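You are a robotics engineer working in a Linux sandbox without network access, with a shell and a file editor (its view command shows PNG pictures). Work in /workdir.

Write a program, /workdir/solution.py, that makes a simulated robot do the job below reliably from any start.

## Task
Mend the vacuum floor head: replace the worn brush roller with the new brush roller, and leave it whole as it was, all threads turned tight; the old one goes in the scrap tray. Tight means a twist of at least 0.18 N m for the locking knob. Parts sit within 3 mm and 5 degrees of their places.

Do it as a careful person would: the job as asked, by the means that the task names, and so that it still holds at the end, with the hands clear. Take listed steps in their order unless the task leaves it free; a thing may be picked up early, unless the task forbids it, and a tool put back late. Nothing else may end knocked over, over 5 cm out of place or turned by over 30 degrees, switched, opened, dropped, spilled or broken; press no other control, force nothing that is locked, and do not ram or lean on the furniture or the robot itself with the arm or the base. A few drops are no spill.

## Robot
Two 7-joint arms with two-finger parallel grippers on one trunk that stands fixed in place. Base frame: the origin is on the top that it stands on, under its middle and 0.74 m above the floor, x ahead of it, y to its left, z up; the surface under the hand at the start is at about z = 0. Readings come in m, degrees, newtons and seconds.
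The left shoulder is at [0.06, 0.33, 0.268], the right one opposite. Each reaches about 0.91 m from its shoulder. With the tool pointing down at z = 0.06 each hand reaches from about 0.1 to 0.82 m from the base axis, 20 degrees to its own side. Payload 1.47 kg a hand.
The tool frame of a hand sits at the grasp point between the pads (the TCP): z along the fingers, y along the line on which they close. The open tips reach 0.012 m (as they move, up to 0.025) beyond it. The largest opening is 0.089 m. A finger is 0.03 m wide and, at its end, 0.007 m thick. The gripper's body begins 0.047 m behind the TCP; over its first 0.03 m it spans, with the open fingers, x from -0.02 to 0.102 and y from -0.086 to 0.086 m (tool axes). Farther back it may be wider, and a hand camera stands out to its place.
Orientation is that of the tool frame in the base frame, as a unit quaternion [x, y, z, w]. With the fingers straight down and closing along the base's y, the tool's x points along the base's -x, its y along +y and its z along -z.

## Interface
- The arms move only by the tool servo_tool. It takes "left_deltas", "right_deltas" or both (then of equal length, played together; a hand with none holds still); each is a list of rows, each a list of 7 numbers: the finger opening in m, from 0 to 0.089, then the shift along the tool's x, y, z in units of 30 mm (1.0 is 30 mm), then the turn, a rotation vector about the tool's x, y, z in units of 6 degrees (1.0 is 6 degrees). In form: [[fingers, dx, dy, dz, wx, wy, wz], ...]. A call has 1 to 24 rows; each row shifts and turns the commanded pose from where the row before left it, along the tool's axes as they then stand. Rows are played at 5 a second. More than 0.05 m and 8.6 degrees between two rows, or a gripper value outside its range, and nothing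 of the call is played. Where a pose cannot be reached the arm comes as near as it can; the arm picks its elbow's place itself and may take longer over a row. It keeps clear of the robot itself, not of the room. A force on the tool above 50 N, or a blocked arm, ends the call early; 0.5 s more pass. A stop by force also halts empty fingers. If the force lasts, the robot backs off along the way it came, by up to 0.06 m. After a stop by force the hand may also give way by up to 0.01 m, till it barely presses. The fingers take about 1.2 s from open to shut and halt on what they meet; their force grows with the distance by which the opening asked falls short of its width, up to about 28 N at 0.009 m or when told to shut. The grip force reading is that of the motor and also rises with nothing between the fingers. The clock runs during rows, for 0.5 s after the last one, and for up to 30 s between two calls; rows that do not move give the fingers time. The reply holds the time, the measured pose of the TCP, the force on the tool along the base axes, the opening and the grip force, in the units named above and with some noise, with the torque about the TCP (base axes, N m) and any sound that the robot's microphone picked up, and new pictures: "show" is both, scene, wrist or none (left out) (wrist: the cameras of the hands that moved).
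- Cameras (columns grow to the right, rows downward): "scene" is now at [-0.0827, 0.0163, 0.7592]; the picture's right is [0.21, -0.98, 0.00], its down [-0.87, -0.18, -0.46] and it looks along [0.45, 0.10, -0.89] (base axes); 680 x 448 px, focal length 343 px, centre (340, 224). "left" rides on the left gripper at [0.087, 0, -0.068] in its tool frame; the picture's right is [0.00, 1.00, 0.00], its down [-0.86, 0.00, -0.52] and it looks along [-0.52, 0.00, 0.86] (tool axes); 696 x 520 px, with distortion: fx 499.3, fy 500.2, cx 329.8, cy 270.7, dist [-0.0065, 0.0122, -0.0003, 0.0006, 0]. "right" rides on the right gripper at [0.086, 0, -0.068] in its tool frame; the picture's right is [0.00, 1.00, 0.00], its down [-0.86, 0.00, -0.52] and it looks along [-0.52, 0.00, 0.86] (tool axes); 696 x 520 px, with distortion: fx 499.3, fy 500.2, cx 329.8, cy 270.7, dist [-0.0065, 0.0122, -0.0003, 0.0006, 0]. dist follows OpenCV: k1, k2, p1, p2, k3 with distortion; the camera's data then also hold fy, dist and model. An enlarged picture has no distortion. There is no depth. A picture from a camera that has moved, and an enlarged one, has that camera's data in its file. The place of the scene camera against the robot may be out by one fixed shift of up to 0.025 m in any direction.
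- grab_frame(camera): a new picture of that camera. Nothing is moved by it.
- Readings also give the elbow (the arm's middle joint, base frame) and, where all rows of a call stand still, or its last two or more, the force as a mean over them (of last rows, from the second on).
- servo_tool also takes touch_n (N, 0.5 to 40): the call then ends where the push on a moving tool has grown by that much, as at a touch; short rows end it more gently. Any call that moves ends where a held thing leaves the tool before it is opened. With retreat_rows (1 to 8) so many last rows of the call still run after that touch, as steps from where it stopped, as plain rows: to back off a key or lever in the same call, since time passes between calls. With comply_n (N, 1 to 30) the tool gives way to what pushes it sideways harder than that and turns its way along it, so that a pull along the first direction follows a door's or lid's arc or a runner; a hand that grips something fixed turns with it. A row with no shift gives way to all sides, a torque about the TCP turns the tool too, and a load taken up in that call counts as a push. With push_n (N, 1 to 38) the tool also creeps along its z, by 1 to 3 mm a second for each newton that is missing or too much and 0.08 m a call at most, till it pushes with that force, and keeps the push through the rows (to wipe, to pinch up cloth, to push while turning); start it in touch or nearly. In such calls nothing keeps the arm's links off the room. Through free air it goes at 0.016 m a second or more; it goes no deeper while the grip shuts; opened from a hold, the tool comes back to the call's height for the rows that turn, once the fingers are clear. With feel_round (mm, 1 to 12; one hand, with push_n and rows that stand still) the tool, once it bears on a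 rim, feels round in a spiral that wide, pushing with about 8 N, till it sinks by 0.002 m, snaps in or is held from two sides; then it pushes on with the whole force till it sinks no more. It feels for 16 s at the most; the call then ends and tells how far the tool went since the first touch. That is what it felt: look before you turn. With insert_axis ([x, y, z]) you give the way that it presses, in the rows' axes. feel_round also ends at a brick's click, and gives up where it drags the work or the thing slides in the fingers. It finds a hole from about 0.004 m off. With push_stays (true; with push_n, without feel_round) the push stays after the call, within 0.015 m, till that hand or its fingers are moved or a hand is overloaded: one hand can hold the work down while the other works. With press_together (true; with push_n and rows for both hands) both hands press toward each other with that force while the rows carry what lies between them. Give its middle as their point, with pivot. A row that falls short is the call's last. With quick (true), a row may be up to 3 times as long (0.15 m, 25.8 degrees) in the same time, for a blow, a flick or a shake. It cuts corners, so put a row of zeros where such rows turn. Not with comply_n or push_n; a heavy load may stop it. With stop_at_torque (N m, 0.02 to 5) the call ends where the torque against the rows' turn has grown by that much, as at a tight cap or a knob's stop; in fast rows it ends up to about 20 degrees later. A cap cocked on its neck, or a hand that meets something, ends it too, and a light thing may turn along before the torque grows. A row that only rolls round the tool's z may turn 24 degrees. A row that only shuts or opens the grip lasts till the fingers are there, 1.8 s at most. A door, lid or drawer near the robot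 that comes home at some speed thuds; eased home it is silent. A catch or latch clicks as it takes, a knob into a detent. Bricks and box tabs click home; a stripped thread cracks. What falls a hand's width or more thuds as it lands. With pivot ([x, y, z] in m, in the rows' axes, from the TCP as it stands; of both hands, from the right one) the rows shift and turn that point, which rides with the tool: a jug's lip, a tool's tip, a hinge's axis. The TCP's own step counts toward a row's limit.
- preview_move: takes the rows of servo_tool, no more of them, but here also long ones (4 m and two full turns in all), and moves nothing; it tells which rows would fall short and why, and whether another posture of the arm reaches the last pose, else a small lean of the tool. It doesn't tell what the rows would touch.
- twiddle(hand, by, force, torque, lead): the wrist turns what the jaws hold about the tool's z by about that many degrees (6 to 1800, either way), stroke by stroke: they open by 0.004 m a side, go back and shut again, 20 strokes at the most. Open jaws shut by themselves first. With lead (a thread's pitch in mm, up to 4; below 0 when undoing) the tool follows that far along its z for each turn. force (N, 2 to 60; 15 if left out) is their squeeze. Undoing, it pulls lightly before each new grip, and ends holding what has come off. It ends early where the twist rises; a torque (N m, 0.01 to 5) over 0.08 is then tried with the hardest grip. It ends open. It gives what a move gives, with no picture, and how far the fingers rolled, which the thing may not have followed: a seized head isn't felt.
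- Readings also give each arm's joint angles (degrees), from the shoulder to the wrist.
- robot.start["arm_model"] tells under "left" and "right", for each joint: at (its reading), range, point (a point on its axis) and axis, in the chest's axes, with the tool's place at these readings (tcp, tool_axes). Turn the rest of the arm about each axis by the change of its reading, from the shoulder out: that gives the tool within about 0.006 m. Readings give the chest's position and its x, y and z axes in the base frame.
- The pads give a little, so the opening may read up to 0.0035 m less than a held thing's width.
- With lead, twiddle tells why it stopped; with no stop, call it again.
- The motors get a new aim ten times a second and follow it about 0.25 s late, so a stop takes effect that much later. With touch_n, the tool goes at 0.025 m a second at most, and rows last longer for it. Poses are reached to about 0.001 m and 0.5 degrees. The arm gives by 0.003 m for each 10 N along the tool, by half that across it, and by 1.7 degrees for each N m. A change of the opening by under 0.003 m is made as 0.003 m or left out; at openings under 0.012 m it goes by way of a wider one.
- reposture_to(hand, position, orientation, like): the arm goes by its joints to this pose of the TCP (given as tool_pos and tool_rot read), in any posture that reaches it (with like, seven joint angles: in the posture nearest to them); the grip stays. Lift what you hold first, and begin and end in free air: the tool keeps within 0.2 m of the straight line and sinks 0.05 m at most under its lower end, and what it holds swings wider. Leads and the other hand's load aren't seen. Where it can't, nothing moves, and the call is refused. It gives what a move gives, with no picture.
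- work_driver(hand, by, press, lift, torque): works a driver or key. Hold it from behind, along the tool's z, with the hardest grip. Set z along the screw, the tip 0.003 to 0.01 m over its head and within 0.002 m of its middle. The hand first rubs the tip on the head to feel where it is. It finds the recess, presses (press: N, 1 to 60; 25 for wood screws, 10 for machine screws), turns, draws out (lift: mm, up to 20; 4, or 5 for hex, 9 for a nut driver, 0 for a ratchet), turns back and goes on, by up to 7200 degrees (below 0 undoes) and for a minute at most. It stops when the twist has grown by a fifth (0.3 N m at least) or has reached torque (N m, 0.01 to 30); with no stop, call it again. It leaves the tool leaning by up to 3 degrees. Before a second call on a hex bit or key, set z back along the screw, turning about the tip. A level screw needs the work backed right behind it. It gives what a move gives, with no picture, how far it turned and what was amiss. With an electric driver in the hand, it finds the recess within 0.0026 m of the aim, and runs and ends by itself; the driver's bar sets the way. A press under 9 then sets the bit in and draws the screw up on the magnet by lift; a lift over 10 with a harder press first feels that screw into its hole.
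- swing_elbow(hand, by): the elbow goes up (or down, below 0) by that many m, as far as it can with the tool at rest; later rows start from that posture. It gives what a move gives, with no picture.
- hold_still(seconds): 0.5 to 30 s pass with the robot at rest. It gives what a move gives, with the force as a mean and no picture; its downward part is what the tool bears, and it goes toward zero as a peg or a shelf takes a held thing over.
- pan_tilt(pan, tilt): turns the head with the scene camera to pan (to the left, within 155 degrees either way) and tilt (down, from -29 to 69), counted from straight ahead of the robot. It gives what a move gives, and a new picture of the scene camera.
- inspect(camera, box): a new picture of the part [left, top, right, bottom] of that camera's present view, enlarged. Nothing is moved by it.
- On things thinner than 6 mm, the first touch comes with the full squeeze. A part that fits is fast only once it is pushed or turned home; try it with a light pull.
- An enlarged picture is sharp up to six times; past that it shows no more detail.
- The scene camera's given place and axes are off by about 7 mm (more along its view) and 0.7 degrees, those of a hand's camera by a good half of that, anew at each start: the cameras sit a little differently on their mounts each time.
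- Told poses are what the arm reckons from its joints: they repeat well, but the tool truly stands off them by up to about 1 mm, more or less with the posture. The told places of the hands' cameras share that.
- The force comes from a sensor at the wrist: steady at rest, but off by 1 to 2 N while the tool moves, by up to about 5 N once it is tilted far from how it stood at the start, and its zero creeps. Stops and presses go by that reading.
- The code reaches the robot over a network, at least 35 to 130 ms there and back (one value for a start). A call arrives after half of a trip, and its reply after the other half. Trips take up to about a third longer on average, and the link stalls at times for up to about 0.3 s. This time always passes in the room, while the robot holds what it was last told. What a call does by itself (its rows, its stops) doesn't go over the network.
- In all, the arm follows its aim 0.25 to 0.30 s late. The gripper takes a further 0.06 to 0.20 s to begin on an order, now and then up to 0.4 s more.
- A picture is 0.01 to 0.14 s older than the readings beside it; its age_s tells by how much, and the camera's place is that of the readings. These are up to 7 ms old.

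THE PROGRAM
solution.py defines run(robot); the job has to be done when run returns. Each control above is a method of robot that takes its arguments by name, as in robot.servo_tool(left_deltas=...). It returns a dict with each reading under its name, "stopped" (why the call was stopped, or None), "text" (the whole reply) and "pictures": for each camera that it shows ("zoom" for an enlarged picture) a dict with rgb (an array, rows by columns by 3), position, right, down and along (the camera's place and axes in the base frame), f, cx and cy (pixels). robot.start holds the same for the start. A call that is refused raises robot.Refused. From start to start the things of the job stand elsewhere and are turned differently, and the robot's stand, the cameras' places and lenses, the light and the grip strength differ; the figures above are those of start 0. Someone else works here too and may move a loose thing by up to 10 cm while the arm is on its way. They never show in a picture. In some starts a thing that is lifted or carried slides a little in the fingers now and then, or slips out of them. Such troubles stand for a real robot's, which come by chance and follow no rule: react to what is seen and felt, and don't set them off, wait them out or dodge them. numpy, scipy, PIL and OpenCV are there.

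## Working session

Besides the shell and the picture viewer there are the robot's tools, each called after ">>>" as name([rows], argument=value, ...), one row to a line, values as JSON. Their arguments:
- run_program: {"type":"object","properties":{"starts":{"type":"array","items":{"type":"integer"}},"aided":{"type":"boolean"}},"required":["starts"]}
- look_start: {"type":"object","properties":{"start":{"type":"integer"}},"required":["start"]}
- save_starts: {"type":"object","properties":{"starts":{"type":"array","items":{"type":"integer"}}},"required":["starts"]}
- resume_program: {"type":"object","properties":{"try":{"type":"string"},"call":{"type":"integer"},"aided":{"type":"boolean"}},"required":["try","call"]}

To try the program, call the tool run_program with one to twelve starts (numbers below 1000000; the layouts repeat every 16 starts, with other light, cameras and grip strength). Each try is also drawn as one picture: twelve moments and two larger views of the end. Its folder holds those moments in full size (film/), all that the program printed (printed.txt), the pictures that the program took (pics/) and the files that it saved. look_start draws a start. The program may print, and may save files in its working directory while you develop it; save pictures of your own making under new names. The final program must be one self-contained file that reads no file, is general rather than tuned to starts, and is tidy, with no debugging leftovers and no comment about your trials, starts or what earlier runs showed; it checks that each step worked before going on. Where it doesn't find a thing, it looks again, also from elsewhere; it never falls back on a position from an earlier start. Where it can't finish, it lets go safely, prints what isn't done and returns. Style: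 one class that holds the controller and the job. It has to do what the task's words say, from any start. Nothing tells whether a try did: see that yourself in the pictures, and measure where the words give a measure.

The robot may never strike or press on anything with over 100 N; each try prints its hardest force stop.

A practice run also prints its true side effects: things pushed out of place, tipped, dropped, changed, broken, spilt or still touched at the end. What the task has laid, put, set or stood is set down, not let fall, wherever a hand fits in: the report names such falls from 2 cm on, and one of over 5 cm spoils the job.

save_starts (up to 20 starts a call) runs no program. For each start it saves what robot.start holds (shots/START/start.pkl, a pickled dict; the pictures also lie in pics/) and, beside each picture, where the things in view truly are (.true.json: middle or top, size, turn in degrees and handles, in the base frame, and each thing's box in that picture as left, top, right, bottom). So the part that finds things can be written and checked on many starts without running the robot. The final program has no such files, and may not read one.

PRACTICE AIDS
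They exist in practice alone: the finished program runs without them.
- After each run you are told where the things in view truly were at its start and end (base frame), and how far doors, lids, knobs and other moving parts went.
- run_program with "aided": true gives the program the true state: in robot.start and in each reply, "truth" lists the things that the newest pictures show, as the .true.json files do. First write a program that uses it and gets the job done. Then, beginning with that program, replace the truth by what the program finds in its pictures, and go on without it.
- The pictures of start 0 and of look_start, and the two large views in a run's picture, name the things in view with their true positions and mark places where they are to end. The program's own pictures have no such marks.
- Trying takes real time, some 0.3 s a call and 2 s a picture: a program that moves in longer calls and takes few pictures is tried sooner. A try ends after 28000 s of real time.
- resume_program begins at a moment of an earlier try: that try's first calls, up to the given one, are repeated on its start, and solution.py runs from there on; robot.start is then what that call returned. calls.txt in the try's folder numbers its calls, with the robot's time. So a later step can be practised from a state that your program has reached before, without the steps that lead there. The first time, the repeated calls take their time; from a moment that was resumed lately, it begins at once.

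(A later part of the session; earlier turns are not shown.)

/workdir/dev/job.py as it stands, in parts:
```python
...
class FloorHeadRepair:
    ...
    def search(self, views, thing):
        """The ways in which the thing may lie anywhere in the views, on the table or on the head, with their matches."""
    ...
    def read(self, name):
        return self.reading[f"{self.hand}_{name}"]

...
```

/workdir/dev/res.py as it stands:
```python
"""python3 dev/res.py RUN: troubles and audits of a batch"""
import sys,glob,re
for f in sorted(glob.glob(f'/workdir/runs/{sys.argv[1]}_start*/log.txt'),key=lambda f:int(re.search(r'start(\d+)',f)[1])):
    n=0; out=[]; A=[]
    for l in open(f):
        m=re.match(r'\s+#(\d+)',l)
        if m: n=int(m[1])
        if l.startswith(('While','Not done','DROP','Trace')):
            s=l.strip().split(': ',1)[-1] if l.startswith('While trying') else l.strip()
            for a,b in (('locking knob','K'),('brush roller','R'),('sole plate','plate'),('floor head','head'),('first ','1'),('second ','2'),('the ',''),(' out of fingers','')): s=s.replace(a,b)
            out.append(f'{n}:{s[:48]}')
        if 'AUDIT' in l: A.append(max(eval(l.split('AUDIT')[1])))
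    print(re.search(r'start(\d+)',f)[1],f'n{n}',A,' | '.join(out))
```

>>> run_program(starts=[48,49,50,51,53,54,55,57,58,59,61,63], aided=true)

```text
start 48: the program ran to its end; ended at 937 s after 482 calls; force stops 0; side effects: none; picture: runs/033_start48/film.png
truly, at the start (base frame, m): vacuum floor head middle [0.306, 0.059, 0.024], turned -137.0 degrees; new brush roller middle [0.344, 0.428, 0.018], turned -146.0 degrees; sole plate middle [0.284, 0.083, 0.037], turned -137.0 degrees; locking knob middle [0.352, 0.084, 0.039], turned -137.0 degrees; locking knob middle [0.278, 0.016, 0.039], turned -137.0 degrees; worn brush roller middle [0.264, 0.105, 0.026], turned -137.0 degrees; scrap tray top [0.4, -0.26, 0.004], turned -90.0 degrees; brush rest middle [0.412, 0.333, 0.013], turned -84.0 degrees; leaflet middle [0.655, 0.117, 0.133], turned -90.0 degrees; scrap tray middle [0.4, -0.26, 0.015], turned -90.0 degrees
truly, at the end (base frame, m): vacuum floor head middle [0.296, 0.063, 0.024], turned -138.0 degrees; new brush roller middle [0.255, 0.109, 0.026], turned -138.0 degrees; sole plate middle [0.274, 0.088, 0.037], turned -138.0 degrees; locking knob middle [0.342, 0.087, 0.039], turned 154.0 degrees; locking knob middle [0.267, 0.02, 0.039], turned -23.0 degrees; worn brush roller middle [0.399, -0.255, 0.022], turned -180.0 degrees; scrap tray top [0.4, -0.26, 0.004], turned -90.0 degrees; brush rest middle [0.412, 0.333, 0.013], turned -84.0 degrees; leaflet middle [0.655, 0.117, 0.133], turned -90.0 degrees; scrap tray middle [0.4, -0.26, 0.015], turned -90.0 degrees; motor filters box middle [0.43, 0.64, 0.07], turned -78.0 degrees
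The floor head is mended.

start 49: the program ran to its end; ended at 950 s after 498 calls; force stops 0; side effects: none; picture: runs/033_start49/film.png
truly, at the start (base frame, m): vacuum floor head middle [0.396, 0.097, 0.024], turned -99.0 degrees; new brush roller middle [0.239, 0.385, 0.024], turned 102.0 degrees; sole plate middle [0.363, 0.102, 0.037], turned -99.0 degrees; locking knob middle [0.416, 0.145, 0.039], turned -99.0 degrees; locking knob middle [0.401, 0.046, 0.039], turned -99.0 degrees; worn brush roller middle [0.334, 0.107, 0.026], turned -99.0 degrees; scrap tray top [0.4, -0.26, 0.004], turned -90.0 degrees; leaflet middle [0.66, 0.199, 0.133], turned -91.0 degrees; brush rest middle [0.266, 0.317, 0.013], turned -91.0 degrees; scrap tray middle [0.4, -0.26, 0.015], turned -90.0 degrees; motor filters box middle [0.43, 0.64, 0.07], turned -78.0 degrees
truly, at the end (base frame, m): vacuum floor head middle [0.388, 0.098, 0.024], turned -113.0 degrees; new brush roller middle [0.33, 0.122, 0.026], turned -113.0 degrees; sole plate middle [0.357, 0.11, 0.037], turned -113.0 degrees; locking knob middle [0.419, 0.139, 0.039], turned -74.0 degrees; locking knob middle [0.38, 0.047, 0.039], turned -14.0 degrees; worn brush roller middle [0.4, -0.255, 0.022], turned 180.0 degrees; scrap tray top [0.4, -0.26, 0.004], turned -90.0 degrees; leaflet middle [0.66, 0.199, 0.133], turned -91.0 degrees; brush rest middle [0.266, 0.317, 0.013], turned -91.0 degrees; wheel wax tin lid middle [0.41, -0.42, 0.027], turned -90.0 degrees; wheel wax tin middle [0.41, -0.42, 0.013], turned -90.0 degrees; scrap tray middle [0.4, -0.26, 0.015], turned -90.0 degrees
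While trying to screw the second locking knob on tight: the second locking knob isn't where it was
The floor head is mended.

start 50: the program ran to its end; ended at 949 s after 511 calls; force stops 0; side effects: none; picture: runs/033_start50/film.png
truly, at the start (base frame, m): vacuum floor head middle [0.301, 0.09, 0.024], turned -133.0 degrees; new brush roller middle [0.37, 0.495, 0.018], turned -154.0 degrees; sole plate middle [0.277, 0.113, 0.037], turned -133.0 degrees; locking knob middle [0.345, 0.118, 0.039], turned -133.0 degrees; locking knob middle [0.276, 0.045, 0.039], turned -133.0 degrees; worn brush roller middle [0.255, 0.133, 0.026], turned -133.0 degrees; scrap tray top [0.4, -0.26, 0.004], turned -90.0 degrees; leaflet middle [0.61, 0.039, 0.133], turned -86.0 degrees; brush rest middle [0.39, 0.335, 0.013], turned -90.0 degrees; motor filters box middle [0.43, 0.64, 0.07], turned -78.0 degrees; scrap tray middle [0.4, -0.26, 0.015], turned -90.0 degrees
truly, at the end (base frame, m): vacuum floor head middle [0.296, 0.089, 0.024], turned -136.0 degrees; new brush roller middle [0.252, 0.134, 0.026], turned -136.0 degrees; sole plate middle [0.272, 0.113, 0.037], turned -136.0 degrees; locking knob middle [0.34, 0.115, 0.039], turned -62.0 degrees; locking knob middle [0.269, 0.045, 0.039], turned -56.0 degrees; worn brush roller middle [0.4, -0.255, 0.022], turned -180.0 degrees; scrap tray top [0.4, -0.26, 0.004], turned -90.0 degrees; brush rest middle [0.39, 0.335, 0.013], turned -90.0 degrees; leaflet middle [0.61, 0.039, 0.133], turned -86.0 degrees; scrap tray middle [0.4, -0.26, 0.015], turned -90.0 degrees; motor filters box middle [0.43, 0.64, 0.07], turned -78.0 degrees
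While trying to take off the second locking knob: the spot isn't free
The floor head is mended.

start 51: the program ran to its end; ended at 965 s after 503 calls; force stops 0; side effects: none; picture: runs/033_start51/film.png
truly, at the start (base frame, m): vacuum floor head middle [0.308, 0.078, 0.024], turned -128.0 degrees; sole plate middle [0.282, 0.099, 0.037], turned -128.0 degrees; locking knob middle [0.349, 0.11, 0.039], turned -128.0 degrees; locking knob middle [0.287, 0.031, 0.039], turned -128.0 degrees; worn brush roller middle [0.258, 0.117, 0.026], turned -128.0 degrees; scrap tray top [0.35, -0.26, 0.004], turned -90.0 degrees; leaflet middle [0.622, 0.147, 0.133], turned -90.0 degrees; brush rest middle [0.34, 0.335, 0.013], turned -90.0 degrees; motor filters box middle [0.38, 0.64, 0.07], turned -78.0 degrees; scrap tray middle [0.35, -0.26, 0.015], turned -90.0 degrees
truly, at the end (base frame, m): vacuum floor head middle [0.31, 0.075, 0.024], turned -135.0 degrees; new brush roller middle [0.266, 0.12, 0.026], turned -136.0 degrees; sole plate middle [0.287, 0.099, 0.037], turned -136.0 degrees; locking knob middle [0.355, 0.101, 0.039], turned -25.0 degrees; locking knob middle [0.283, 0.031, 0.039], turned 157.0 degrees; worn brush roller middle [0.35, -0.265, 0.022], turned -180.0 degrees; scrap tray top [0.35, -0.26, 0.004], turned -90.0 degrees; brush rest middle [0.34, 0.335, 0.013], turned -90.0 degrees; leaflet middle [0.622, 0.147, 0.133], turned -90.0 degrees; scrap tray middle [0.35, -0.26, 0.015], turned -90.0 degrees; motor filters box middle [0.38, 0.64, 0.07], turned -78.0 degrees
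While trying to screw the second locking knob on tight: the second locking knob isn't where it was
The floor head is mended.

start 53: the program ran to its end; ended at 977 s after 517 calls; force stops 0; side effects: none; picture: runs/033_start53/film.png
truly, at the start (base frame, m): vacuum floor head middle [0.189, 0.065, 0.024], turned -86.0 degrees; new brush roller middle [0.381, 0.202, 0.022], turned 103.0 degrees; sole plate middle [0.155, 0.062, 0.037], turned -86.0 degrees; locking knob middle [0.197, 0.115, 0.039], turned -86.0 degrees; locking knob middle [0.205, 0.016, 0.039], turned -86.0 degrees; worn brush roller middle [0.126, 0.06, 0.026], turned -86.0 degrees; scrap tray top [0.35, -0.26, 0.004], turned -90.0 degrees; brush rest middle [0.325, 0.306, 0.013], turned -85.0 degrees; scrap tray middle [0.35, -0.26, 0.015], turned -90.0 degrees; leaflet middle [0.579, 0.104, 0.133], turned -92.0 degrees; motor filters box middle [0.38, 0.64, 0.07], turned -78.0 degrees; wheel wax tin lid middle [0.36, -0.42, 0.027], turned -90.0 degrees
truly, at the end (base frame, m): vacuum floor head middle [0.184, 0.063, 0.024], turned -88.0 degrees; new brush roller middle [0.122, 0.062, 0.026], turned 92.0 degrees; sole plate middle [0.151, 0.061, 0.037], turned -88.0 degrees; locking knob middle [0.195, 0.113, 0.039], turned -82.0 degrees; locking knob middle [0.198, 0.013, 0.039], turned -121.0 degrees; worn brush roller middle [0.351, -0.263, 0.022], turned 179.0 degrees; scrap tray top [0.35, -0.26, 0.004], turned -90.0 degrees; brush rest middle [0.325, 0.306, 0.013], turned -85.0 degrees; leaflet middle [0.579, 0.104, 0.133], turned -92.0 degrees; motor filters box middle [0.38, 0.64, 0.07], turned -78.0 degrees; scrap tray middle [0.35, -0.26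, 0.015], turned -90.0 degrees
REFUSED reposture_to it found no way there; nothing moved
The floor head is mended.

start 54: the program ran to its end; ended at 925 s after 499 calls; force stops 0; side effects: none; picture: runs/033_start54/film.png
truly, at the start (base frame, m): vacuum floor head middle [0.2, 0.099, 0.024], turned -66.0 degrees; new brush roller middle [0.341, 0.471, 0.018], turned 148.0 degrees; sole plate middle [0.17, 0.085, 0.037], turned -66.0 degrees; locking knob middle [0.191, 0.15, 0.039], turned -66.0 degrees; locking knob middle [0.232, 0.059, 0.039], turned -66.0 degrees; worn brush roller middle [0.143, 0.073, 0.026], turned -66.0 degrees; scrap tray top [0.3, -0.26, 0.004], turned -90.0 degrees; leaflet middle [0.574, 0.087, 0.133], turned -89.0 degrees; motor filters box middle [0.33, 0.64, 0.07], turned -78.0 degrees; brush rest middle [0.29, 0.335, 0.013], turned -90.0 degrees
truly, at the end (base frame, m): vacuum floor head middle [0.201, 0.093, 0.024], turned -63.0 degrees; new brush roller middle [0.145, 0.065, 0.026], turned 117.0 degrees; sole plate middle [0.171, 0.078, 0.037], turned -63.0 degrees; locking knob middle [0.189, 0.143, 0.039], turned -44.0 degrees; locking knob middle [0.235, 0.055, 0.039], turned 20.0 degrees; worn brush roller middle [0.3, -0.266, 0.022], turned 0.0 degrees; scrap tray top [0.3, -0.26, 0.004], turned -90.0 degrees; brush rest middle [0.289, 0.334, 0.013], turned -90.0 degrees; leaflet middle [0.574, 0.087, 0.133], turned -89.0 degrees; motor filters box middle [0.33, 0.64, 0.07], turned -78.0 degrees; scrap tray middle [0.3, -0.26, 0.015], turned -90.0 degrees
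While trying to lay the new roller in its seats: the fingers meet something beside the new brush roller
The floor head is mended.

start 55: the program ran to its end; ended at 561 s after 320 calls; force stops 11, the hardest at 105 N; side effects: none; picture: runs/033_start55/film.png
truly, at the start (base frame, m): vacuum floor head middle [0.234, 0.079, 0.024], turned -81.0 degrees; new brush roller middle [0.371, 0.403, 0.023], turned -113.0 degrees; sole plate middle [0.201, 0.074, 0.037], turned -81.0 degrees; locking knob middle [0.238, 0.131, 0.039], turned -81.0 degrees; locking knob middle [0.255, 0.032, 0.039], turned -81.0 degrees; worn brush roller middle [0.172, 0.069, 0.026], turned -81.0 degrees; scrap tray top [0.3, -0.26, 0.004], turned -90.0 degrees; leaflet middle [0.56, 0.085, 0.133], turned -87.0 degrees; brush rest middle [0.296, 0.337, 0.013], turned -101.0 degrees; scrap tray middle [0.3, -0.26, 0.015], turned -90.0 degrees; wheel wax tin lid middle [0.31, -0.42, 0.027], turned -90.0 degrees
truly, at the end (base frame, m): vacuum floor head middle [0.232, 0.08, 0.024], turned -79.0 degrees; new brush roller middle [0.172, 0.068, 0.026], turned -79.0 degrees; sole plate middle [0.543, -0.436, 0.009], turned -90.0 degrees; locking knob middle [0.363, -0.084, 0.007], turned -102.0 degrees; locking knob middle [0.286, -0.116, 0.007], turned -29.0 degrees; worn brush roller middle [0.298, -0.257, 0.022], turned 0.0 degrees; scrap tray top [0.3, -0.26, 0.004], turned -90.0 degrees; motor filters box middle [0.33, 0.64, 0.07], turned -78.0 degrees; wheel wax tin lid middle [0.31, -0.42, 0.027], turned -90.0 degrees; wheel wax tin middle [0.31, -0.42, 0.013], turned -90.0 degrees; brush rest middle [0.296, 0.337, 0.013], turned -101.0 degrees
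While trying to put the sole plate back: stopped in row 1 (right hand): the force on the tool passed its limit at 56 N (the readings are from after th
Not done: put the sole plate back; screw the first locking knob on tight; screw the second locking knob on tight

start 57: the program ran to its end; ended at 970 s after 505 calls; force stops 0; side effects: none; picture: runs/033_start57/film.png
truly, at the start (base frame, m): vacuum floor head middle [0.25, 0.099, 0.024], turned -114.0 degrees; new brush roller middle [0.486, 0.497, 0.018], turned -17.0 degrees; sole plate middle [0.219, 0.113, 0.037], turned -114.0 degrees; locking knob middle [0.282, 0.14, 0.039], turned -114.0 degrees; locking knob middle [0.241, 0.048, 0.039], turned -114.0 degrees; worn brush roller middle [0.192, 0.125, 0.026], turned -114.0 degrees; scrap tray top [0.4, -0.26, 0.004], turned -90.0 degrees; leaflet middle [0.628, 0.155, 0.133], turned -90.0 degrees; scrap tray middle [0.4, -0.26, 0.015], turned -90.0 degrees; brush rest middle [0.39, 0.335, 0.013], turned -90.0 degrees; motor filters box middle [0.43, 0.64, 0.07], turned -78.0 degrees; wheel wax tin lid middle [0.41, -0.42, 0.027], turned -90.0 degrees; wheel wax tin middle [0.41, -0.42, 0.013], turned -90.0 degrees
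truly, at the end (base frame, m): vacuum floor head middle [0.243, 0.096, 0.024], turned -119.0 degrees; new brush roller middle [0.189, 0.128, 0.026], turned 61.0 degrees; sole plate middle [0.215, 0.113, 0.037], turned -119.0 degrees; locking knob middle [0.279, 0.134, 0.039], turned -54.0 degrees; locking knob middle [0.23, 0.047, 0.039], turned -124.0 degrees; worn brush roller middle [0.4, -0.255, 0.022], turned 180.0 degrees; scrap tray top [0.4, -0.26, 0.004], turned -90.0 degrees; brush rest middle [0.39, 0.335, 0.013], turned -90.0 degrees; leaflet middle [0.628, 0.155, 0.133], turned -90.0 degrees; motor filters box middle [0.43, 0.64, 0.07], turned -78.0 degrees; scrap tray middle [0.4, -0.26, 0.015], turned -90.0 degrees
While trying to lay the new roller in its seats: the new brush roller slipped out of the fingers
The floor head is mended.

start 58: the program ran to its end; ended at 951 s after 496 calls; force stops 0; side effects: none; picture: runs/033_start58/film.png
truly, at the start (base frame, m): vacuum floor head middle [0.193, 0.066, 0.024], turned -86.0 degrees; new brush roller middle [0.355, 0.421, 0.018], turned 173.0 degrees; sole plate middle [0.16, 0.063, 0.037], turned -86.0 degrees; locking knob middle [0.202, 0.117, 0.039], turned -86.0 degrees; locking knob middle [0.209, 0.017, 0.039], turned -86.0 degrees; worn brush roller middle [0.13, 0.061, 0.026], turned -86.0 degrees; scrap tray top [0.35, -0.31, 0.004], turned -90.0 degrees; leaflet middle [0.484, -0.032, 0.133], turned -89.0 degrees; brush rest middle [0.34, 0.285, 0.013], turned -90.0 degrees; scrap tray middle [0.35, -0.31, 0.015], turned -90.0 degrees; motor filters box middle [0.38, 0.59, 0.07], turned -78.0 degrees
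truly, at the end (base frame, m): vacuum floor head middle [0.188, 0.067, 0.024], turned -93.0 degrees; new brush roller middle [0.125, 0.069, 0.026], turned 87.0 degrees; sole plate middle [0.154, 0.068, 0.037], turned -93.0 degrees; locking knob middle [0.202, 0.116, 0.039], turned 169.0 degrees; locking knob middle [0.198, 0.016, 0.039], turned 57.0 degrees; worn brush roller middle [0.348, -0.315, 0.022], turned 180.0 degrees; scrap tray top [0.35, -0.31, 0.004], turned -90.0 degrees; brush rest middle [0.34, 0.285, 0.013], turned -90.0 degrees; leaflet middle [0.484, -0.032, 0.133], turned -89.0 degrees; motor filters box middle [0.38, 0.59, 0.07], turned -78.0 degrees
REFUSED reposture_to it found no way there; nothing moved
The floor head is mended.

start 59: the program ran to its end; ended at 921 s after 480 calls; force stops 0; side effects: none; picture: runs/033_start59/film.png
truly, at the start (base frame, m): vacuum floor head middle [0.309, 0.067, 0.024], turned -128.0 degrees; new brush roller middle [0.296, 0.47, 0.018], turned 5.0 degrees; sole plate middle [0.283, 0.087, 0.037], turned -128.0 degrees; locking knob middle [0.35, 0.098, 0.039], turned -128.0 degrees; locking knob middle [0.288, 0.02, 0.039], turned -128.0 degrees; worn brush roller middle [0.26, 0.106, 0.026], turned -128.0 degrees; scrap tray top [0.4, -0.26, 0.004], turned -90.0 degrees; motor filters box middle [0.43, 0.64, 0.07], turned -78.0 degrees; brush rest middle [0.39, 0.335, 0.013], turned -90.0 degrees; leaflet middle [0.577, 0.02, 0.133], turned -90.0 degrees; scrap tray middle [0.4, -0.26, 0.015], turned -90.0 degrees
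truly, at the end (base frame, m): vacuum floor head middle [0.303, 0.065, 0.024], turned -129.0 degrees; new brush roller middle [0.255, 0.104, 0.026], turned 51.0 degrees; sole plate middle [0.277, 0.087, 0.037], turned -129.0 degrees; locking knob middle [0.345, 0.096, 0.039], turned 117.0 degrees; locking knob middle [0.282, 0.018, 0.039], turned 84.0 degrees; worn brush roller middle [0.399, -0.265, 0.022], turned -180.0 degrees; scrap tray top [0.4, -0.26, 0.004], turned -90.0 degrees; leaflet middle [0.577, 0.02, 0.133], turned -90.0 degrees; brush rest middle [0.39, 0.335, 0.013], turned -90.0 degrees; scrap tray middle [0.4, -0.26, 0.015], turned -90.0 degrees; motor filters box middle [0.43, 0.64, 0.07], turned -78.0 degrees
The floor head is mended.

start 61: the program ran to its end; ended at 954 s after 486 calls; force stops 0; side effects: none; picture: runs/033_start61/film.png
truly, at the start (base frame, m): vacuum floor head middle [0.252, 0.055, 0.024], turned -127.0 degrees; new brush roller middle [0.432, 0.421, 0.024], turned -81.0 degrees; sole plate middle [0.225, 0.075, 0.037], turned -127.0 degrees; locking knob middle [0.292, 0.087, 0.039], turned -127.0 degrees; locking knob middle [0.232, 0.007, 0.039], turned -127.0 degrees; worn brush roller middle [0.201, 0.092, 0.026], turned -127.0 degrees; scrap tray top [0.4, -0.26, 0.004], turned -90.0 degrees; leaflet middle [0.557, 0.028, 0.133], turned -94.0 degrees; brush rest middle [0.422, 0.351, 0.013], turned -107.0 degrees; scrap tray middle [0.4, -0.26, 0.015], turned -90.0 degrees; motor filters box middle [0.43, 0.64, 0.07], turned -78.0 degrees
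truly, at the end (base frame, m): vacuum floor head middle [0.253, 0.059, 0.024], turned -134.0 degrees; new brush roller middle [0.208, 0.102, 0.026], turned 46.0 degrees; sole plate middle [0.229, 0.083, 0.037], turned -134.0 degrees; locking knob middle [0.297, 0.086, 0.039], turned -86.0 degrees; locking knob middle [0.227, 0.014, 0.039], turned -16.0 degrees; worn brush roller middle [0.401, -0.265, 0.022], turned 180.0 degrees; scrap tray top [0.4, -0.26, 0.004], turned -90.0 degrees; leaflet middle [0.557, 0.028, 0.133], turned -94.0 degrees; brush rest middle [0.422, 0.351, 0.013], turned -107.0 degrees; scrap tray middle [0.4, -0.26, 0.015], turned -90.0 degrees; motor filters box middle [0.43, 0.64, 0.07], turned -78.0 degrees
The floor head is mended.

start 63: the program ran to its end; ended at 1001 s after 515 calls; force stops 0; side effects: none; picture: runs/033_start63/film.png
truly, at the start (base frame, m): vacuum floor head middle [0.222, 0.076, 0.024], turned -84.0 degrees; new brush roller middle [0.239, 0.408, 0.024], turned -117.0 degrees; sole plate middle [0.189, 0.073, 0.037], turned -84.0 degrees; locking knob middle [0.23, 0.127, 0.039], turned -84.0 degrees; locking knob middle [0.24, 0.028, 0.039], turned -84.0 degrees; worn brush roller middle [0.16, 0.07, 0.026], turned -84.0 degrees; scrap tray top [0.3, -0.26, 0.004], turned -90.0 degrees; leaflet middle [0.519, 0.218, 0.133], turned -90.0 degrees; motor filters box middle [0.33, 0.64, 0.07], turned -78.0 degrees; scrap tray middle [0.3, -0.26, 0.015], turned -90.0 degrees; brush rest middle [0.245, 0.34, 0.013], turned -78.0 degrees; wheel wax tin lid middle [0.31, -0.42, 0.027], turned -90.0 degrees; wheel wax tin middle [0.31, -0.42, 0.013], turned -90.0 degrees
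truly, at the end (base frame, m): vacuum floor head middle [0.22, 0.068, 0.024], turned -85.0 degrees; new brush roller middle [0.158, 0.062, 0.026], turned 95.0 degrees; sole plate middle [0.187, 0.065, 0.037], turned -86.0 degrees; locking knob middle [0.228, 0.118, 0.039], turned -120.0 degrees; locking knob middle [0.236, 0.019, 0.039], turned -62.0 degrees; worn brush roller middle [0.299, -0.255, 0.022], turned 0.0 degrees; scrap tray top [0.3, -0.26, 0.004], turned -90.0 degrees; brush rest middle [0.245, 0.34, 0.013], turned -78.0 degrees; leaflet middle [0.519, 0.218, 0.133], turned -90.0 degrees; motor filters box middle [0.33, 0.64, 0.07], turned -78.0 degrees; scrap tray middle [0.3, -0.26, 0.015], turned -90.0 degrees
While trying to put the worn roller in the scrap tray: the hand doesn't get there
The floor head is mended.
```

```bash
cd /workdir; python3 dev/res.py 033 | cut -c1-330; n=$(grep -n "passed its limit" runs/033_start55/log.txt | head -1 | cut -d: -f1); sed -n "$((n-8)),$((n+22))p" runs/033_start55/log.txt | cut -c1-330
```

```text
48 n482 [0.25, 0.36] 
49 n498 [0.34, 0.33] 376:2K isn't where it was
50 n511 [0.31, 0.35] 194:spot isn't free
51 n503 [0.3, 0.28] 297:1K slipped | 380:2K isn't where it was
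53 n515 [0.26, 0.31] 227:worn R slipped
54 n499 [0.27, 0.29] 250:new R slipped | 263:fingers meet something beside new R
55 n319 [] 231:hand doesn't get there | 280:stopped in row 9 (right hand): force on tool pas | 283:stopped in row 1 (right hand): force on tool pas | 286:stopped in row 1 (right hand): force on tool pas | 289:stopped in row 1 (right hand): force on tool pas | 292:stopped in row 1 (right hand): force on tool pas | 295:stopped in 
57 n504 [0.3, 0.36] 258:new R slipped
58 n495 [0.28, 0.27] 
59 n480 [0.29, 0.33] 
61 n486 [0.3, 0.36] 
63 n513 [0.28, 0.31] 229:hand doesn't get there | 244:hand doesn't get there
    #276 t511.1 l servo n5  (187.6 -14.3 189.7|101.6 -0.1 -0.2) e1.2/0.3 F[-0.4, -0.3, -0.4] Mz0.02 g0.0888 J3,7 42.2,-23.4 
    #277 t512.2 l servo n2 {'show': 'wrist'} (187.4 -14.4 189.3|101.4 -0.1 -0.2) e1.4/0.3 F[-0.5, -0.2, -0.4] Mz0.02 g0.0888 J3,7 42.3,-23.4 
  fit floor head v1 m0.90 (245.1 82.2 0.0|11.4 0.0 0.0) moved 0.3 err [ 0.7 -0.3 -0. ]
  fit new brush roller v1 m0.74 (171.7 69.2 24.8|101.5 0.0 0.0) moved 2.2 err [-0.3  1.2 -1.2]
> attempt sole plate put the sole plate back
    #278 t517.5 l servo n22  (387.9 470.4 420.2|-179.7 20.1 0.2) e2.1/0.3 F[-0.3, -0.1, -0.8] Mz0.03 g0.0888 J3,7 -6.5,-25.4 
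    #279 t518.5 l repos n0  (390.1 469.8 420.1|-179.8 20.1 0.3) e0.0/0.0 F[-0.1, -0.2, -0.4] Mz0.02 g0.0888 J3,7 -0.3,-29.8 
> pick sole plate
    #280 t521.3 r servo n9  (596.6 -438.0 208.9|179.5 1.8 -0.4) e27.2/1.9 F[0.2, -0.1, 0.1] Mz0.0 g0.0888 J3,7 13.5,-8.8 stopped in row 9 (right hand): the force on the tool passed its limit at 105 N (the readin
While trying to put the sole plate back: stopped in row 9 (right hand): the force on the tool passed its limit at 105 N (the readings are from after the stop); the commanded pose is now the measured one
> let_go
    #281 t522.1 r servo n1  (596.2 -438.4 209.4|179.4 1.7 -0.4) e0.8/0.2 F[0.2, -0.1, 0.1] Mz0.0 g0.0888 J3,7 13.5,-8.8 
    #282 t523.0 r servo n1  (596.1 -438.4 209.4|179.5 1.7 -0.4) e0.1/0.1 F[0.2, -0.2, -0.1] Mz0.01 g0.0888 J3,7 13.5,-8.8 
> pick sole plate
    #283 t524.2 r servo n1  (602.9 -439.6 200.4|-179.7 6.5 0.4) e17.1/6.6 F[-0.8, -0.4, -1.5] Mz-0.01 g0.0888 J3,7 13.7,-9.9 stopped in row 1 (right hand): the force on the tool passed its limit at 60 N (the reading
While trying to put the sole plate back: stopped in row 1 (right hand): the force on the tool passed its limit at 60 N (the readings are from after the stop); the commanded pose is now the measured one
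> let_go
    #284 t525.0 r servo n1  (603.0 -440.3 201.9|-180.0 5.6 0.5) e1.7/1.0 F[-2.0, -0.4, 0.4] Mz0.03 g0.0888 J3,7 13.6,-9.6 
    #285 t525.9 r servo n1  (603.1 -440.3 201.8|-180.0 5.7 0.3) e0.1/0.2 F[-0.2, -0.4, -0.4] Mz0.0 g0.0888 J3,7 13.6,-9.6 
> pick sole plate
    #286 t527.1 r servo n1  (603.0 -440.1 199.4|-179.9 6.7 0.4) e16.6/6.7 F[-0.8, -0.7, -0.5] Mz0.02 g0.0888 J3,7 13.7,-10.0 stopped in row 1 (right hand): the force on the tool passed its limit at 57 N (the reading
While trying to put the sole plate back: stopped in row 1 (right hand): the force on the tool passed its limit at 57 N (the readings are from after the stop); the commanded pose is now the measured one
> let_go
    #287 t527.9 r servo n1  (603.2 -440.4 200.5|-180.0 5.8 0.3) e1.2/0.8 F[0.0, -0.4, 0.2] Mz0.01 g0.0888 J3,7 13.7,-9.7 
    #288 t528.8 r servo n1  (603.2 -440.4 200.6|-180.0 5.7 0.3) e0.1/0.1 F[-0.1, -0.3, 0.3] Mz0.01 g0.0888 J3,7 13.7,-9.7 
> pick sole plate
    #289 t530.1 r servo n1  (604.8 -439.5 198.6|-179.7 7.5 0.4) e14.5/7.5 F[-0.2, -0.6, -0.6] Mz0.01 g0.0888 J3,7 13.9,-10.0 stopped in row 1 (right hand): the force on the tool passed its limit at 57 N (the reading
While trying to put the sole plate back: stopped in row 1 (right hand): the force on the tool passed its limit at 57 N (the readings are from after the stop); the commanded pose is now the measured one
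> let_go
    #290 t530.9 r servo n1  (603.8 -440.6 199.3|-180.0 6.2 0.5) e1.6/1.3 F[-1.4, 0.2, 0.6] Mz0.05 g0.0888 J3,7 13.7,-9.6 
    #291 t531.8 r servo n1  (603.7 -440.7 199.2|-180.0 6.2 0.3) e0.2/0.1 F[0.1, -0.1, 0.0] Mz0.0 g0.0888 J3,7 13.7,-9.6 
```

View /workdir/runs/033_start55/film.png

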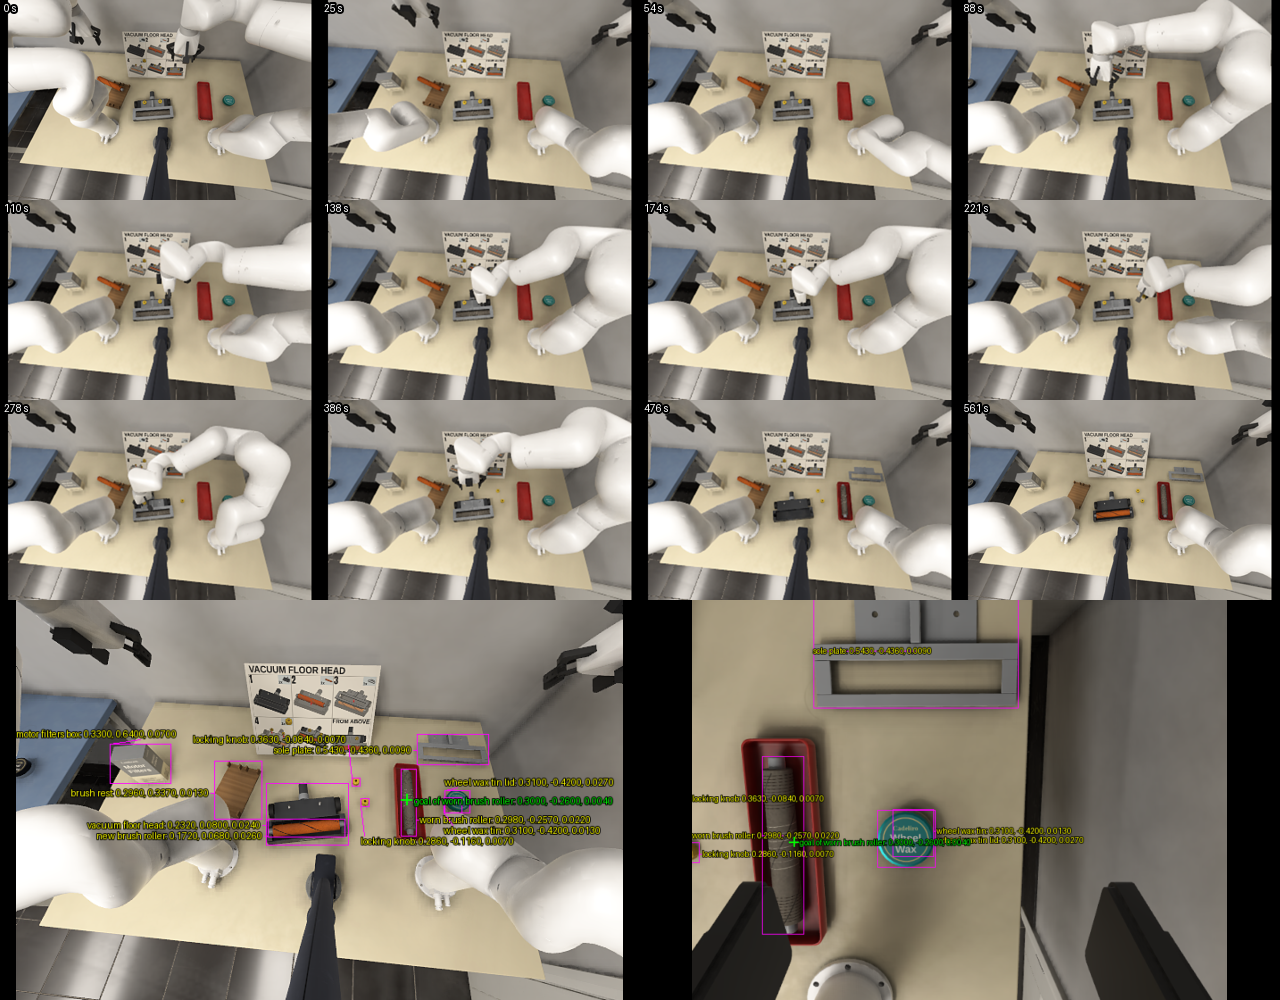

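```bash
cd /workdir; python3 dev/sum.py 033_start50 188 196 | cut -c1-190; echo; python3 dev/sum.py 033_start55 219 236 | cut -c1-230; echo;  python3 dev/sum.py 033_start63 219 250 | grep -v "^fit" | cut -c1-230
```

```text
#188 r n5 {touch_n: 2.5} (342.6 118.5 73.7|21.3 0.1 0.1) e0.6/0.2 F[-0.1 -0.3 -0.1] Mz0 g0.0252 J3,7 47.8,-122
-> False
> lift 2K
#189 r n5 {touch_n: 4.5} (342.1 118.6 99.1|21.3 0.1 0.1) e0.6/0.2 F[0.2 -0.4 -0.5] Mz0 g0.0248 J3,7 50.1,-123.6
#190 r n1 (342.4 118.6 100.3|21.3 0.1 0.1) e0.4/0.2 F[0.0 -0.5 -0.3] Mz0 g0.0248 J3,7 50.1,-123.7
> park 2K
#191 r n15 (396.7 -35.9 100.0|-90 -0.1 -0.2) e0.9/0.2 F[0.4 -0.4 -0.3] Mz01 g0.0248 J3,7 33.6,-43.9
#192 r n2 L (396.3 -35.4 100.2|-89.8 -0.1 -0.2) e0.4/0.3 F[0.4 -0.4 -0.2] Mz0 g0.0248 J3,7 33.7,-43.9
> track_held
fit 2K v1 m0.99 (395.8 -35.6 70.6|-89.8 0.1 -0.2) moved 1.4 err [-0.2 -0.6 0.6]
in_hand (0.7 0 -30.9|0 0.2 0)
> lower
#193 r n2 (395.9 -35.5 71.1|-89.8 -0.1 -0.2) e0.3/0.3 F[0.0 -0.6 0.2] Mz0 g0.0248 J3,7 32.3,-41
#194 r n16 {touch_n: 3} (396.4 -34.9 43.9|-89.8 -0.1 -0.2) e21.0/0.3 F[0.1 -0.6 0.6] Mz01 g0.0248 J3,7 30.1,-37.9 STOP11 the force on the tool changed by as much as was a
short 13.0
!! take off the 2K: the spot isnt free
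> let_go
> park 2K
#195 r n3 (395.7 -35.3 99.9|-89.8 -0.1 -0.2) e0.8/0 F[0.4 -0.3 0.0] Mz01 g0.0248 J3,7 33.7,-43.9
#196 r n19 (282 -420 99.8|-90.3 -0.4 -0.2) e2.1/0.5 F[0.1 -0.3 -0.1] Mz0 g0.0248 J3,7 -3.9,-108.5

#219 r n21 (166.8 111.7 190.1|-79.6 -0.2 0.1) e5.2/1.2 F[0.2 -0.1 0.0] Mz0 g0.0888 J3,7 16.7,-23.7
TEXT [right hand out of reach approached as far as the arm can: row 21 (row 21: the arm would meet the other arm; short by 0.004 m and 1 degrees)]
REFUSED reposture_to it found no way there; nothing moved
#220 r n2 (167.2 111.6 190.3|-79.8 -0.3 0.2) e5.6/1.4 F[0.0 -0.4 0.0] Mz0.01 g0.0888 J3,7 16.7,-23.7
#221 r n1 (167.3 111.6 190.3|-79.8 -0.3 0.2) e5.7/1.4 F[-0.2 0.1 0.1] Mz0 g0.0888 J3,7 16.7,-23.7
TEXT [right hand out of reach approached as far as the arm can: row 1 (row 1: the arm would meet the other arm; short by 0.006 m and 1 degrees)]
#222 r n2 (167.3 111.6 190.3|-79.8 -0.3 0.2) e5.7/1.4 F[0.1 0.1 0.2] Mz0 g0.0888 J3,7 16.7,-23.7
#223 r n1 (167.2 111.6 190.3|-79.8 -0.3 0.2) e5.6/1.4 F[0.3 -0.1 0.2] Mz0 g0.0888 J3,7 16.7,-23.7
TEXT [right hand out of reach approached as far as the arm can: row 1 (row 1: the arm would meet the other arm; short by 0.006 m and 1 degrees)]
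#224 r n2 (167.2 111.6 190.3|-79.8 -0.3 0.2) e5.6/1.4 F[0.1 -0.2 -0.2] Mz0 g0.0888 J3,7 16.7,-23.7
#225 r n2 L (167.3 111.6 190.3|-79.8 -0.3 0.2) e0.1/0 F[0.1 -0.1 0.1] Mz0.01 g0.0888 J3,7 16.7,-23.7
fit head v1 m0.86 (244.2 83 0.0|11.6 0 0) moved 0.1 err [-1.1 0.4 -0. ]
#226 r n4 (167.2 111.5 190.2|-79.8 -0.3 0.2) e97.9/1.4 F[0.2 -0.1 0.0] Mz0 g0.0444 J3,7 16.7,-23.7
TEXT [right hand out of reach approached as far as the arm can: row 1 (row 1: the arm would meet the other arm; short by 0.024 m and 0 degrees)]
#227 r n2 (167.2 111.5 190.2|-79.8 -0.3 0.2) e97.9/1.4 F[0.3 -0.3 0.2] Mz0 g0.0444 J3,7 16.7,-23.7
#228 r n4 (167.2 111.5 190.2|-79.8 -0.3 0.2) e97.9/1.4 F[-0.1 -0.2 0.2] Mz0.01 g0.0444 J3,7 16.7,-23.7
TEXT [right hand out of reach approached as far as the arm can: row 1 (row 1: the arm would meet the other arm; short by 0.024 m and 0 degrees)]
#229 r n2 (167.2 111.5 190.2|-79.8 -0.3 0.2) e97.9/1.4 F[0.2 -0.3 -0.1] Mz0.01 g0.0444 J3,7 16.7,-23.7
#230 r n4 (167.2 111.5 190.2|-79.8 -0.3 0.2) e97.9/1.4 F[0.2 -0.1 0.1] Mz0 g0.0444 J3,7 16.7,-23.7
TEXT [right hand out of reach approached as far as the arm can: row 1 (row 1: the arm would meet the other arm; short by 0.024 m and 0 degrees)]
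#231 r n2 (167.2 111.5 190.2|-79.8 -0.3 0.2) e97.9/1.4 F[0.1 -0.1 -0.2] Mz0 g0.0444 J3,7 16.7,-23.7
!! put the worn roller in the tray: the hand doesnt get there
> let_go
#232 r n1 (167.2 111.5 190.1|-79.8 -0.3 0.2) e0.1/0 F[0.3 -0.2 0.0] Mz0 g0.0544 J3,7 16.7,-23.7
#233 r n1 (167.2 111.5 190.1|-79.8 -0.3 0.2) e0.0/0 F[0.1 0.0 0.0] Mz0.01 g0.0544 J3,7 16.7,-23.7
> pick worn R
#234 r n23 (193.1 -39.4 189.9|101.4 -0.4 0.4) e0.5/0.6 F[0.0 0.0 0.0] Mz0.01 g0.0888 J3,7 23.1,132
#235 r repos n0 (192.9 -39.8 190.1|101.8 0.1 -0.1) e0.0/0 F[0.4 0.0 0.0] Mz0.01 g0.0888 J3,7 1.7,143.1
#236 r n2 L (193 -39.8 190.4|101.8 0 -0.2) e0.4/0.2 F[0.1 -0.1 -0.1] Mz0.01 g0.0888 J3,7 1.8,143
fit head v1 m0.85 (244.1 82.9 0.0|11.5 0 0) moved 0.2 err [-1.3 0.4 -0. ]

#219 r n1 (160.1 110.2 189.4|-84.1 -0.3 0) e3.7/2.3 F[-0.2 -0.5 -0.2] Mz0.02 g0.0889 J3,7 100.3,-14.5
TEXT [right hand out of reach approached as far as the arm can: row 1 (row 1: the arm would meet the other arm; short by 0.004 m and 2 degrees)]
#220 r n2 (160.1 110.2 189.4|-84.1 -0.3 0) e3.7/2.3 F[-0.4 -0.3 -0.2] Mz0.02 g0.0889 J3,7 100.3,-14.5
#221 r n1 (160.1 110.2 189.4|-84.1 -0.3 0) e3.7/2.3 F[-0.3 -0.3 -0.3] Mz0.02 g0.0889 J3,7 100.3,-14.5
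TEXT [right hand out of reach approached as far as the arm can: row 1 (row 1: the arm would meet the other arm; short by 0.004 m and 2 degrees)]
#222 r n2 (160.1 110.2 189.4|-84.1 -0.3 0) e3.7/2.3 F[-0.1 -0.4 -0.2] Mz0.02 g0.0889 J3,7 100.3,-14.5
#223 r n2 L (160.1 110.2 189.4|-84.1 -0.3 0) e0.0/0 F[-0.1 -0.5 -0.3] Mz0.02 g0.0889 J3,7 100.3,-14.5
#224 r n4 (160.1 110.2 189.4|-84 -0.3 0) e97.0/2.3 F[-0.2 -0.3 -0.1] Mz0.02 g0.0443 J3,7 100.3,-14.5
TEXT [right hand out of reach approached as far as the arm can: row 1 (row 1: the arm would meet the other arm; short by 0.024 m and 1 degrees)]
#225 r n2 (160.1 110.2 189.4|-84 -0.3 0) e97.0/2.3 F[-0.3 -0.4 0.0] Mz0.02 g0.0443 J3,7 100.3,-14.5
#226 r n4 (160.1 110.2 189.4|-84.1 -0.3 0) e97.0/2.4 F[-0.2 -0.3 -0.3] Mz0.02 g0.0443 J3,7 100.3,-14.5
TEXT [right hand out of reach approached as far as the arm can: row 1 (row 1: the arm would meet the other arm; short by 0.024 m and 1 degrees)]
#227 r n2 (160.1 110.2 189.4|-84.1 -0.3 0) e97.0/2.4 F[-0.3 -0.2 -0.2] Mz0.02 g0.0443 J3,7 100.3,-14.5
#228 r n4 (160.1 110.2 189.4|-84 -0.3 0) e97.0/2.3 F[-0.2 -0.3 -0.3] Mz0.02 g0.0443 J3,7 100.3,-14.5
TEXT [right hand out of reach approached as far as the arm can: row 1 (row 1: the arm would meet the other arm; short by 0.024 m and 1 degrees)]
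#229 r n2 (160.1 110.2 189.4|-84 -0.3 0) e97.0/2.3 F[-0.3 -0.2 -0.1] Mz0.02 g0.0443 J3,7 100.3,-14.5
!! put the worn roller in the tray: the hand doesnt get there
> let_go
#230 r n1 (160.1 110.2 189.4|-84 -0.3 0) e0.0/0 F[-0.3 -0.2 -0.1] Mz0.02 g0.0544 J3,7 100.3,-14.5
#231 r n1 (160.1 110.2 189.4|-84 -0.3 0) e0.0/0 F[-0.4 -0.3 -0.3] Mz0.02 g0.0544 J3,7 100.3,-14.5
> pick worn R
#232 r n10 (173.3 119.1 190.4|-80.3 0.2 0.1) e24.4/1.4 F[-0.3 0.0 -0.2] Mz0.01 g0.0889 J3,7 84.4,-16.1
TEXT [right hand out of reach approached as far as the arm can: row 10 (row 10: the arm would meet the other arm; short by 0.023 m and 1 degrees)]
REFUSED reposture_to it found no way there; nothing moved
#233 r n2 (173.4 118.9 190.1|-80.3 0.2 0.1) e24.6/1.4 F[-0.4 -0.2 -0.5] Mz0.01 g0.0889 J3,7 84.5,-16.1
#234 r n1 (173.4 118.9 190.1|-80.3 0.2 0.1) e24.6/1.4 F[-0.4 -0.2 -0.4] Mz0.01 g0.0889 J3,7 84.5,-16.1
TEXT [right hand out of reach approached as far as the arm can: row 1 (row 1: the arm would meet the other arm; short by 0.025 m and 1 degrees)]
#235 r n2 (173.4 118.9 190.1|-80.3 0.2 0.1) e24.6/1.4 F[-0.2 -0.2 -0.3] Mz0.02 g0.0889 J3,7 84.5,-16.1
#236 r n1 (173.4 118.9 190.1|-80.3 0.2 0.1) e24.6/1.4 F[-0.3 -0.1 -0.1] Mz0.01 g0.0889 J3,7 84.5,-16.1
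TEXT [right hand out of reach approached as far as the arm can: row 1 (row 1: the arm would meet the other arm; short by 0.025 m and 1 degrees)]
#237 r n2 (173.4 118.9 190.1|-80.3 0.2 0.1) e24.6/1.4 F[-0.4 -0.1 -0.3] Mz0.01 g0.0889 J3,7 84.5,-16.1
#238 r n2 L (173.4 118.9 190.1|-80.3 0.2 0.1) e0.0/0 F[-0.5 -0.3 -0.5] Mz0.01 g0.0889 J3,7 84.5,-16.1
#239 r n5 (172.5 118.9 187.6|-80.5 0.2 0.1) e98.1/1.3 F[-0.2 0.0 -0.2] Mz0.02 g0.0436 J3,7 84.0,-15.8
TEXT [right hand out of reach approached as far as the arm can: row 1 (row 1: the arm would meet the other arm; short by 0.018 m and 0 degrees)]
#240 r n2 (172.5 118.9 187.6|-80.5 0.2 0.1) e98.1/1.3 F[-0.5 -0.2 -0.3] Mz0.02 g0.0436 J3,7 84.0,-15.8
#241 r n4 (172.5 118.9 187.6|-80.5 0.2 0.1) e98.1/1.3 F[-0.2 -0.1 -0.2] Mz0.02 g0.0436 J3,7 84.0,-15.8
TEXT [right hand out of reach approached as far as the arm can: row 1 (row 1: the arm would meet the other arm; short by 0.025 m and 0 degrees)]
#242 r n2 (172.5 118.9 187.6|-80.5 0.2 0.1) e98.1/1.3 F[-0.4 -0.3 -0.1] Mz0.02 g0.0436 J3,7 84.0,-15.8
#243 r n4 (172.5 118.9 187.6|-80.5 0.2 0.1) e98.1/1.3 F[-0.5 -0.1 0.0] Mz0.02 g0.0436 J3,7 84.0,-15.8
TEXT [right hand out of reach approached as far as the arm can: row 1 (row 1: the arm would meet the other arm; short by 0.025 m and 0 degrees)]
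#244 r n2 (172.5 118.9 187.6|-80.5 0.2 0.1) e98.1/1.3 F[-0.3 -0.1 -0.2] Mz0.02 g0.0436 J3,7 84.0,-15.8
!! put the worn roller in the tray: the hand doesnt get there
> let_go
#245 r n1 (172.5 118.9 187.5|-80.5 0.2 0.1) e0.1/0 F[-0.4 -0.1 -0.2] Mz0.02 g0.0536 J3,7 84.0,-15.8
#246 r n1 (172.5 118.9 187.5|-80.5 0.2 0.1) e0.0/0 F[-0.4 -0.2 -0.2] Mz0.02 g0.0536 J3,7 84.0,-15.8
> pick worn R
#247 r n23 (179.1 -44.8 190.1|98.2 0.1 0.2) e0.2/0.3 F[-0.3 0.0 0.0] Mz0.02 g0.0889 J3,7 156.8,160.9
#248 r repos n0 (178.6 -45.3 190.4|98.3 -0.1 -0.2) e0.0/0 F[-0.2 -0.2 -0.3] Mz0.01 g0.0889 J3,7 25.8,135.6
#249 r n2 L (178.6 -45.2 190.2|98.2 0 -0.2) e0.5/0.2 F[-0.3 -0.3 -0.5] Mz0.01 g0.0889 J3,7 25.9,135.6
#250 r n5 (173.3 -6.1 92.5|98.3 0.2 0) e0.1/0.2 F[-0.4 0.1 -0.3] Mz0.01 g0.0443 J3,7 36.6,143.5
```

```bash
cd /workdir && grep -A8 "> park first" runs/033_start50/log.txt | grep "#\|fit" | cut -c1-150; python3 - <<'E'
import re,glob
# per run: attempts of roller picks/seats on the head: hand, pose at the end of 'lower', failure
for lay in (5,6,7,9,10,12,14,15):
    for f in sorted(glob.glob('/workdir/runs/0[23][0237]_start*/log.txt')):
        if int(f.split('start')[1].split('/')[0])%16!=lay or f.split('/')[-2][:3] not in('027','030','032','033'): continue
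        s=open(f).read(); out=[]
        for key,nxt in (('> pick worn','> lift|While'),('> hover new','> release|While')):
            for m in list(re.finditer(key,s))[:2]:
                seg=s[m.start():]; e=re.search(nxt,seg); seg2=seg[:e.start()]
                p=re.findall(r'#\d+ \S+ (\w) \w+ n\d+ .*?\((\S+) (\S+) (\S+)\|(\S+) .*J3,7 (\S+),(\S+)',seg2)[-1]
                out.append(f"{key[8:9] if 'hover' in key else 'w'}:{p[0]}({float(p[1]):.0f},{float(p[2]):.0f}|{float(p[4]):.0f} J7 {float(p[6]):.0f})"+('X' if e[0]=='While' else '')+('~' if 'other arm' in seg2 else ''))
        print(lay,f.split('/')[-2][1:].replace('_start','_'),*out)
E
```

```text
    #117 t215.8 r servo n12  (413.2 -20.3 100.0|-44.7 -0.1 -0.5) e0.8/0.5 F[0.3, -0.3, 0.0] Mz0.01 g0.0248 J3,7 33.5,-86.6 
    #118 t216.8 r servo n2 {'show': 'wrist'} (413.1 -20.4 99.9|-45.2 -0.1 -0.3) e0.8/0.3 F[0.2, -0.3, -0.1] Mz0.0 g0.0248 J3,7 33.4,-86.1 
  fit first locking knob v1 m0.99 (412.5 -21.1 70.6|-45.2 -0.1 -0.2) moved 1.4 err [-0.5 -0.   0.6]
    #119 t217.8 r servo n2  (412.6 -20.3 70.7|-45.0 -0.1 -0.3) e0.5/0.2 F[0.2, -0.1, -0.2] Mz0.01 g0.0248 J3,7 31.9,-83.5 
    #120 t221.4 r servo n16 {'touch_n': 3} (412.8 -19.7 30.2|-45.2 -0.1 -0.3) e7.9/0.3 F[0.4, -0.2, 0.3] Mz0.0 g0.0248 J3,7 28.7,-79.6 stopped in row 
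5 27_5 w:r(134,-15|96 J7 154) n:r(131,11|96 J7 162)
5 30_21 w:r(137,-12|98 J7 153) n:r(133,11|98 J7 160)
5 33_53 w:r(123,101|-84 J7 -7)~ w:r(123,102|-84 J7 -28)~ n:r(122,101|-84 J7 -11)
6 27_6 w:r(177,8|116 J7 135) n:l(165,32|116 J7 -4)
6 30_22 w:r(178,6|117 J7 134) n:l(164,30|117 J7 -3)
6 32_38 w:r(176,10|118 J7 134) n:l(307,261|118 J7 -48)X n:r(176,10|118 J7 132)
6 33_54 w:r(180,8|118 J7 134) n:l(168,30|118 J7 7)
7 27_7 w:r(191,-5|103 J7 145) n:l(184,20|103 J7 -15)
7 30_23 w:r(190,1|102 J7 146) n:l(185,23|103 J7 -13)
7 33_55 w:r(167,112|-80 J7 -24)X~ w:r(184,-1|102 J7 148) n:l(180,24|101 J7 -18)
9 32_41 w:r(209,167|-112 J7 10)~ n:l(218,189|-111 J7 93) n:r(210,166|-111 J7 8)
9 33_57 w:r(208,164|-113 J7 16)~ n:l(450,430|-152 J7 14)X n:l(208,164|-114 J7 96)
10 30_26 w:r(143,-10|98 J7 153) w:r(143,-10|98 J7 153) n:l(140,12|98 J7 -10)
10 32_42 w:r(142,-14|97 J7 154) n:l(138,11|97 J7 -14)
10 33_58 w:r(125,104|-82 J7 -16)~ n:l(139,12|98 J7 -8)
12 27_12 w:r(180,126|86 J7 170) n:l(184,150|86 J7 -52)X n:l(184,150|85 J7 -38)
12 30_28 w:l(178,152|83 J7 -39) w:r(473,-158|60 J7 144) n:l(175,126|83 J7 -56)
14 27_14 w:r(218,126|-111 J7 3) n:l(217,125|-111 J7 92)
14 30_30 w:r(216,125|-114 J7 6) n:l(226,148|-114 J7 88)
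14 32_46 w:r(218,125|-112 J7 4) n:l(368,444|-138 J7 6)X n:l(218,128|-113 J7 88)
15 32_47 w:r(174,-1|99 J7 151) n:l(171,22|99 J7 -19)
15 33_63 w:r(160,110|-84 J7 -14)X~ w:r(172,119|-80 J7 -16)X~ n:l(168,20|98 J7 -17)
```

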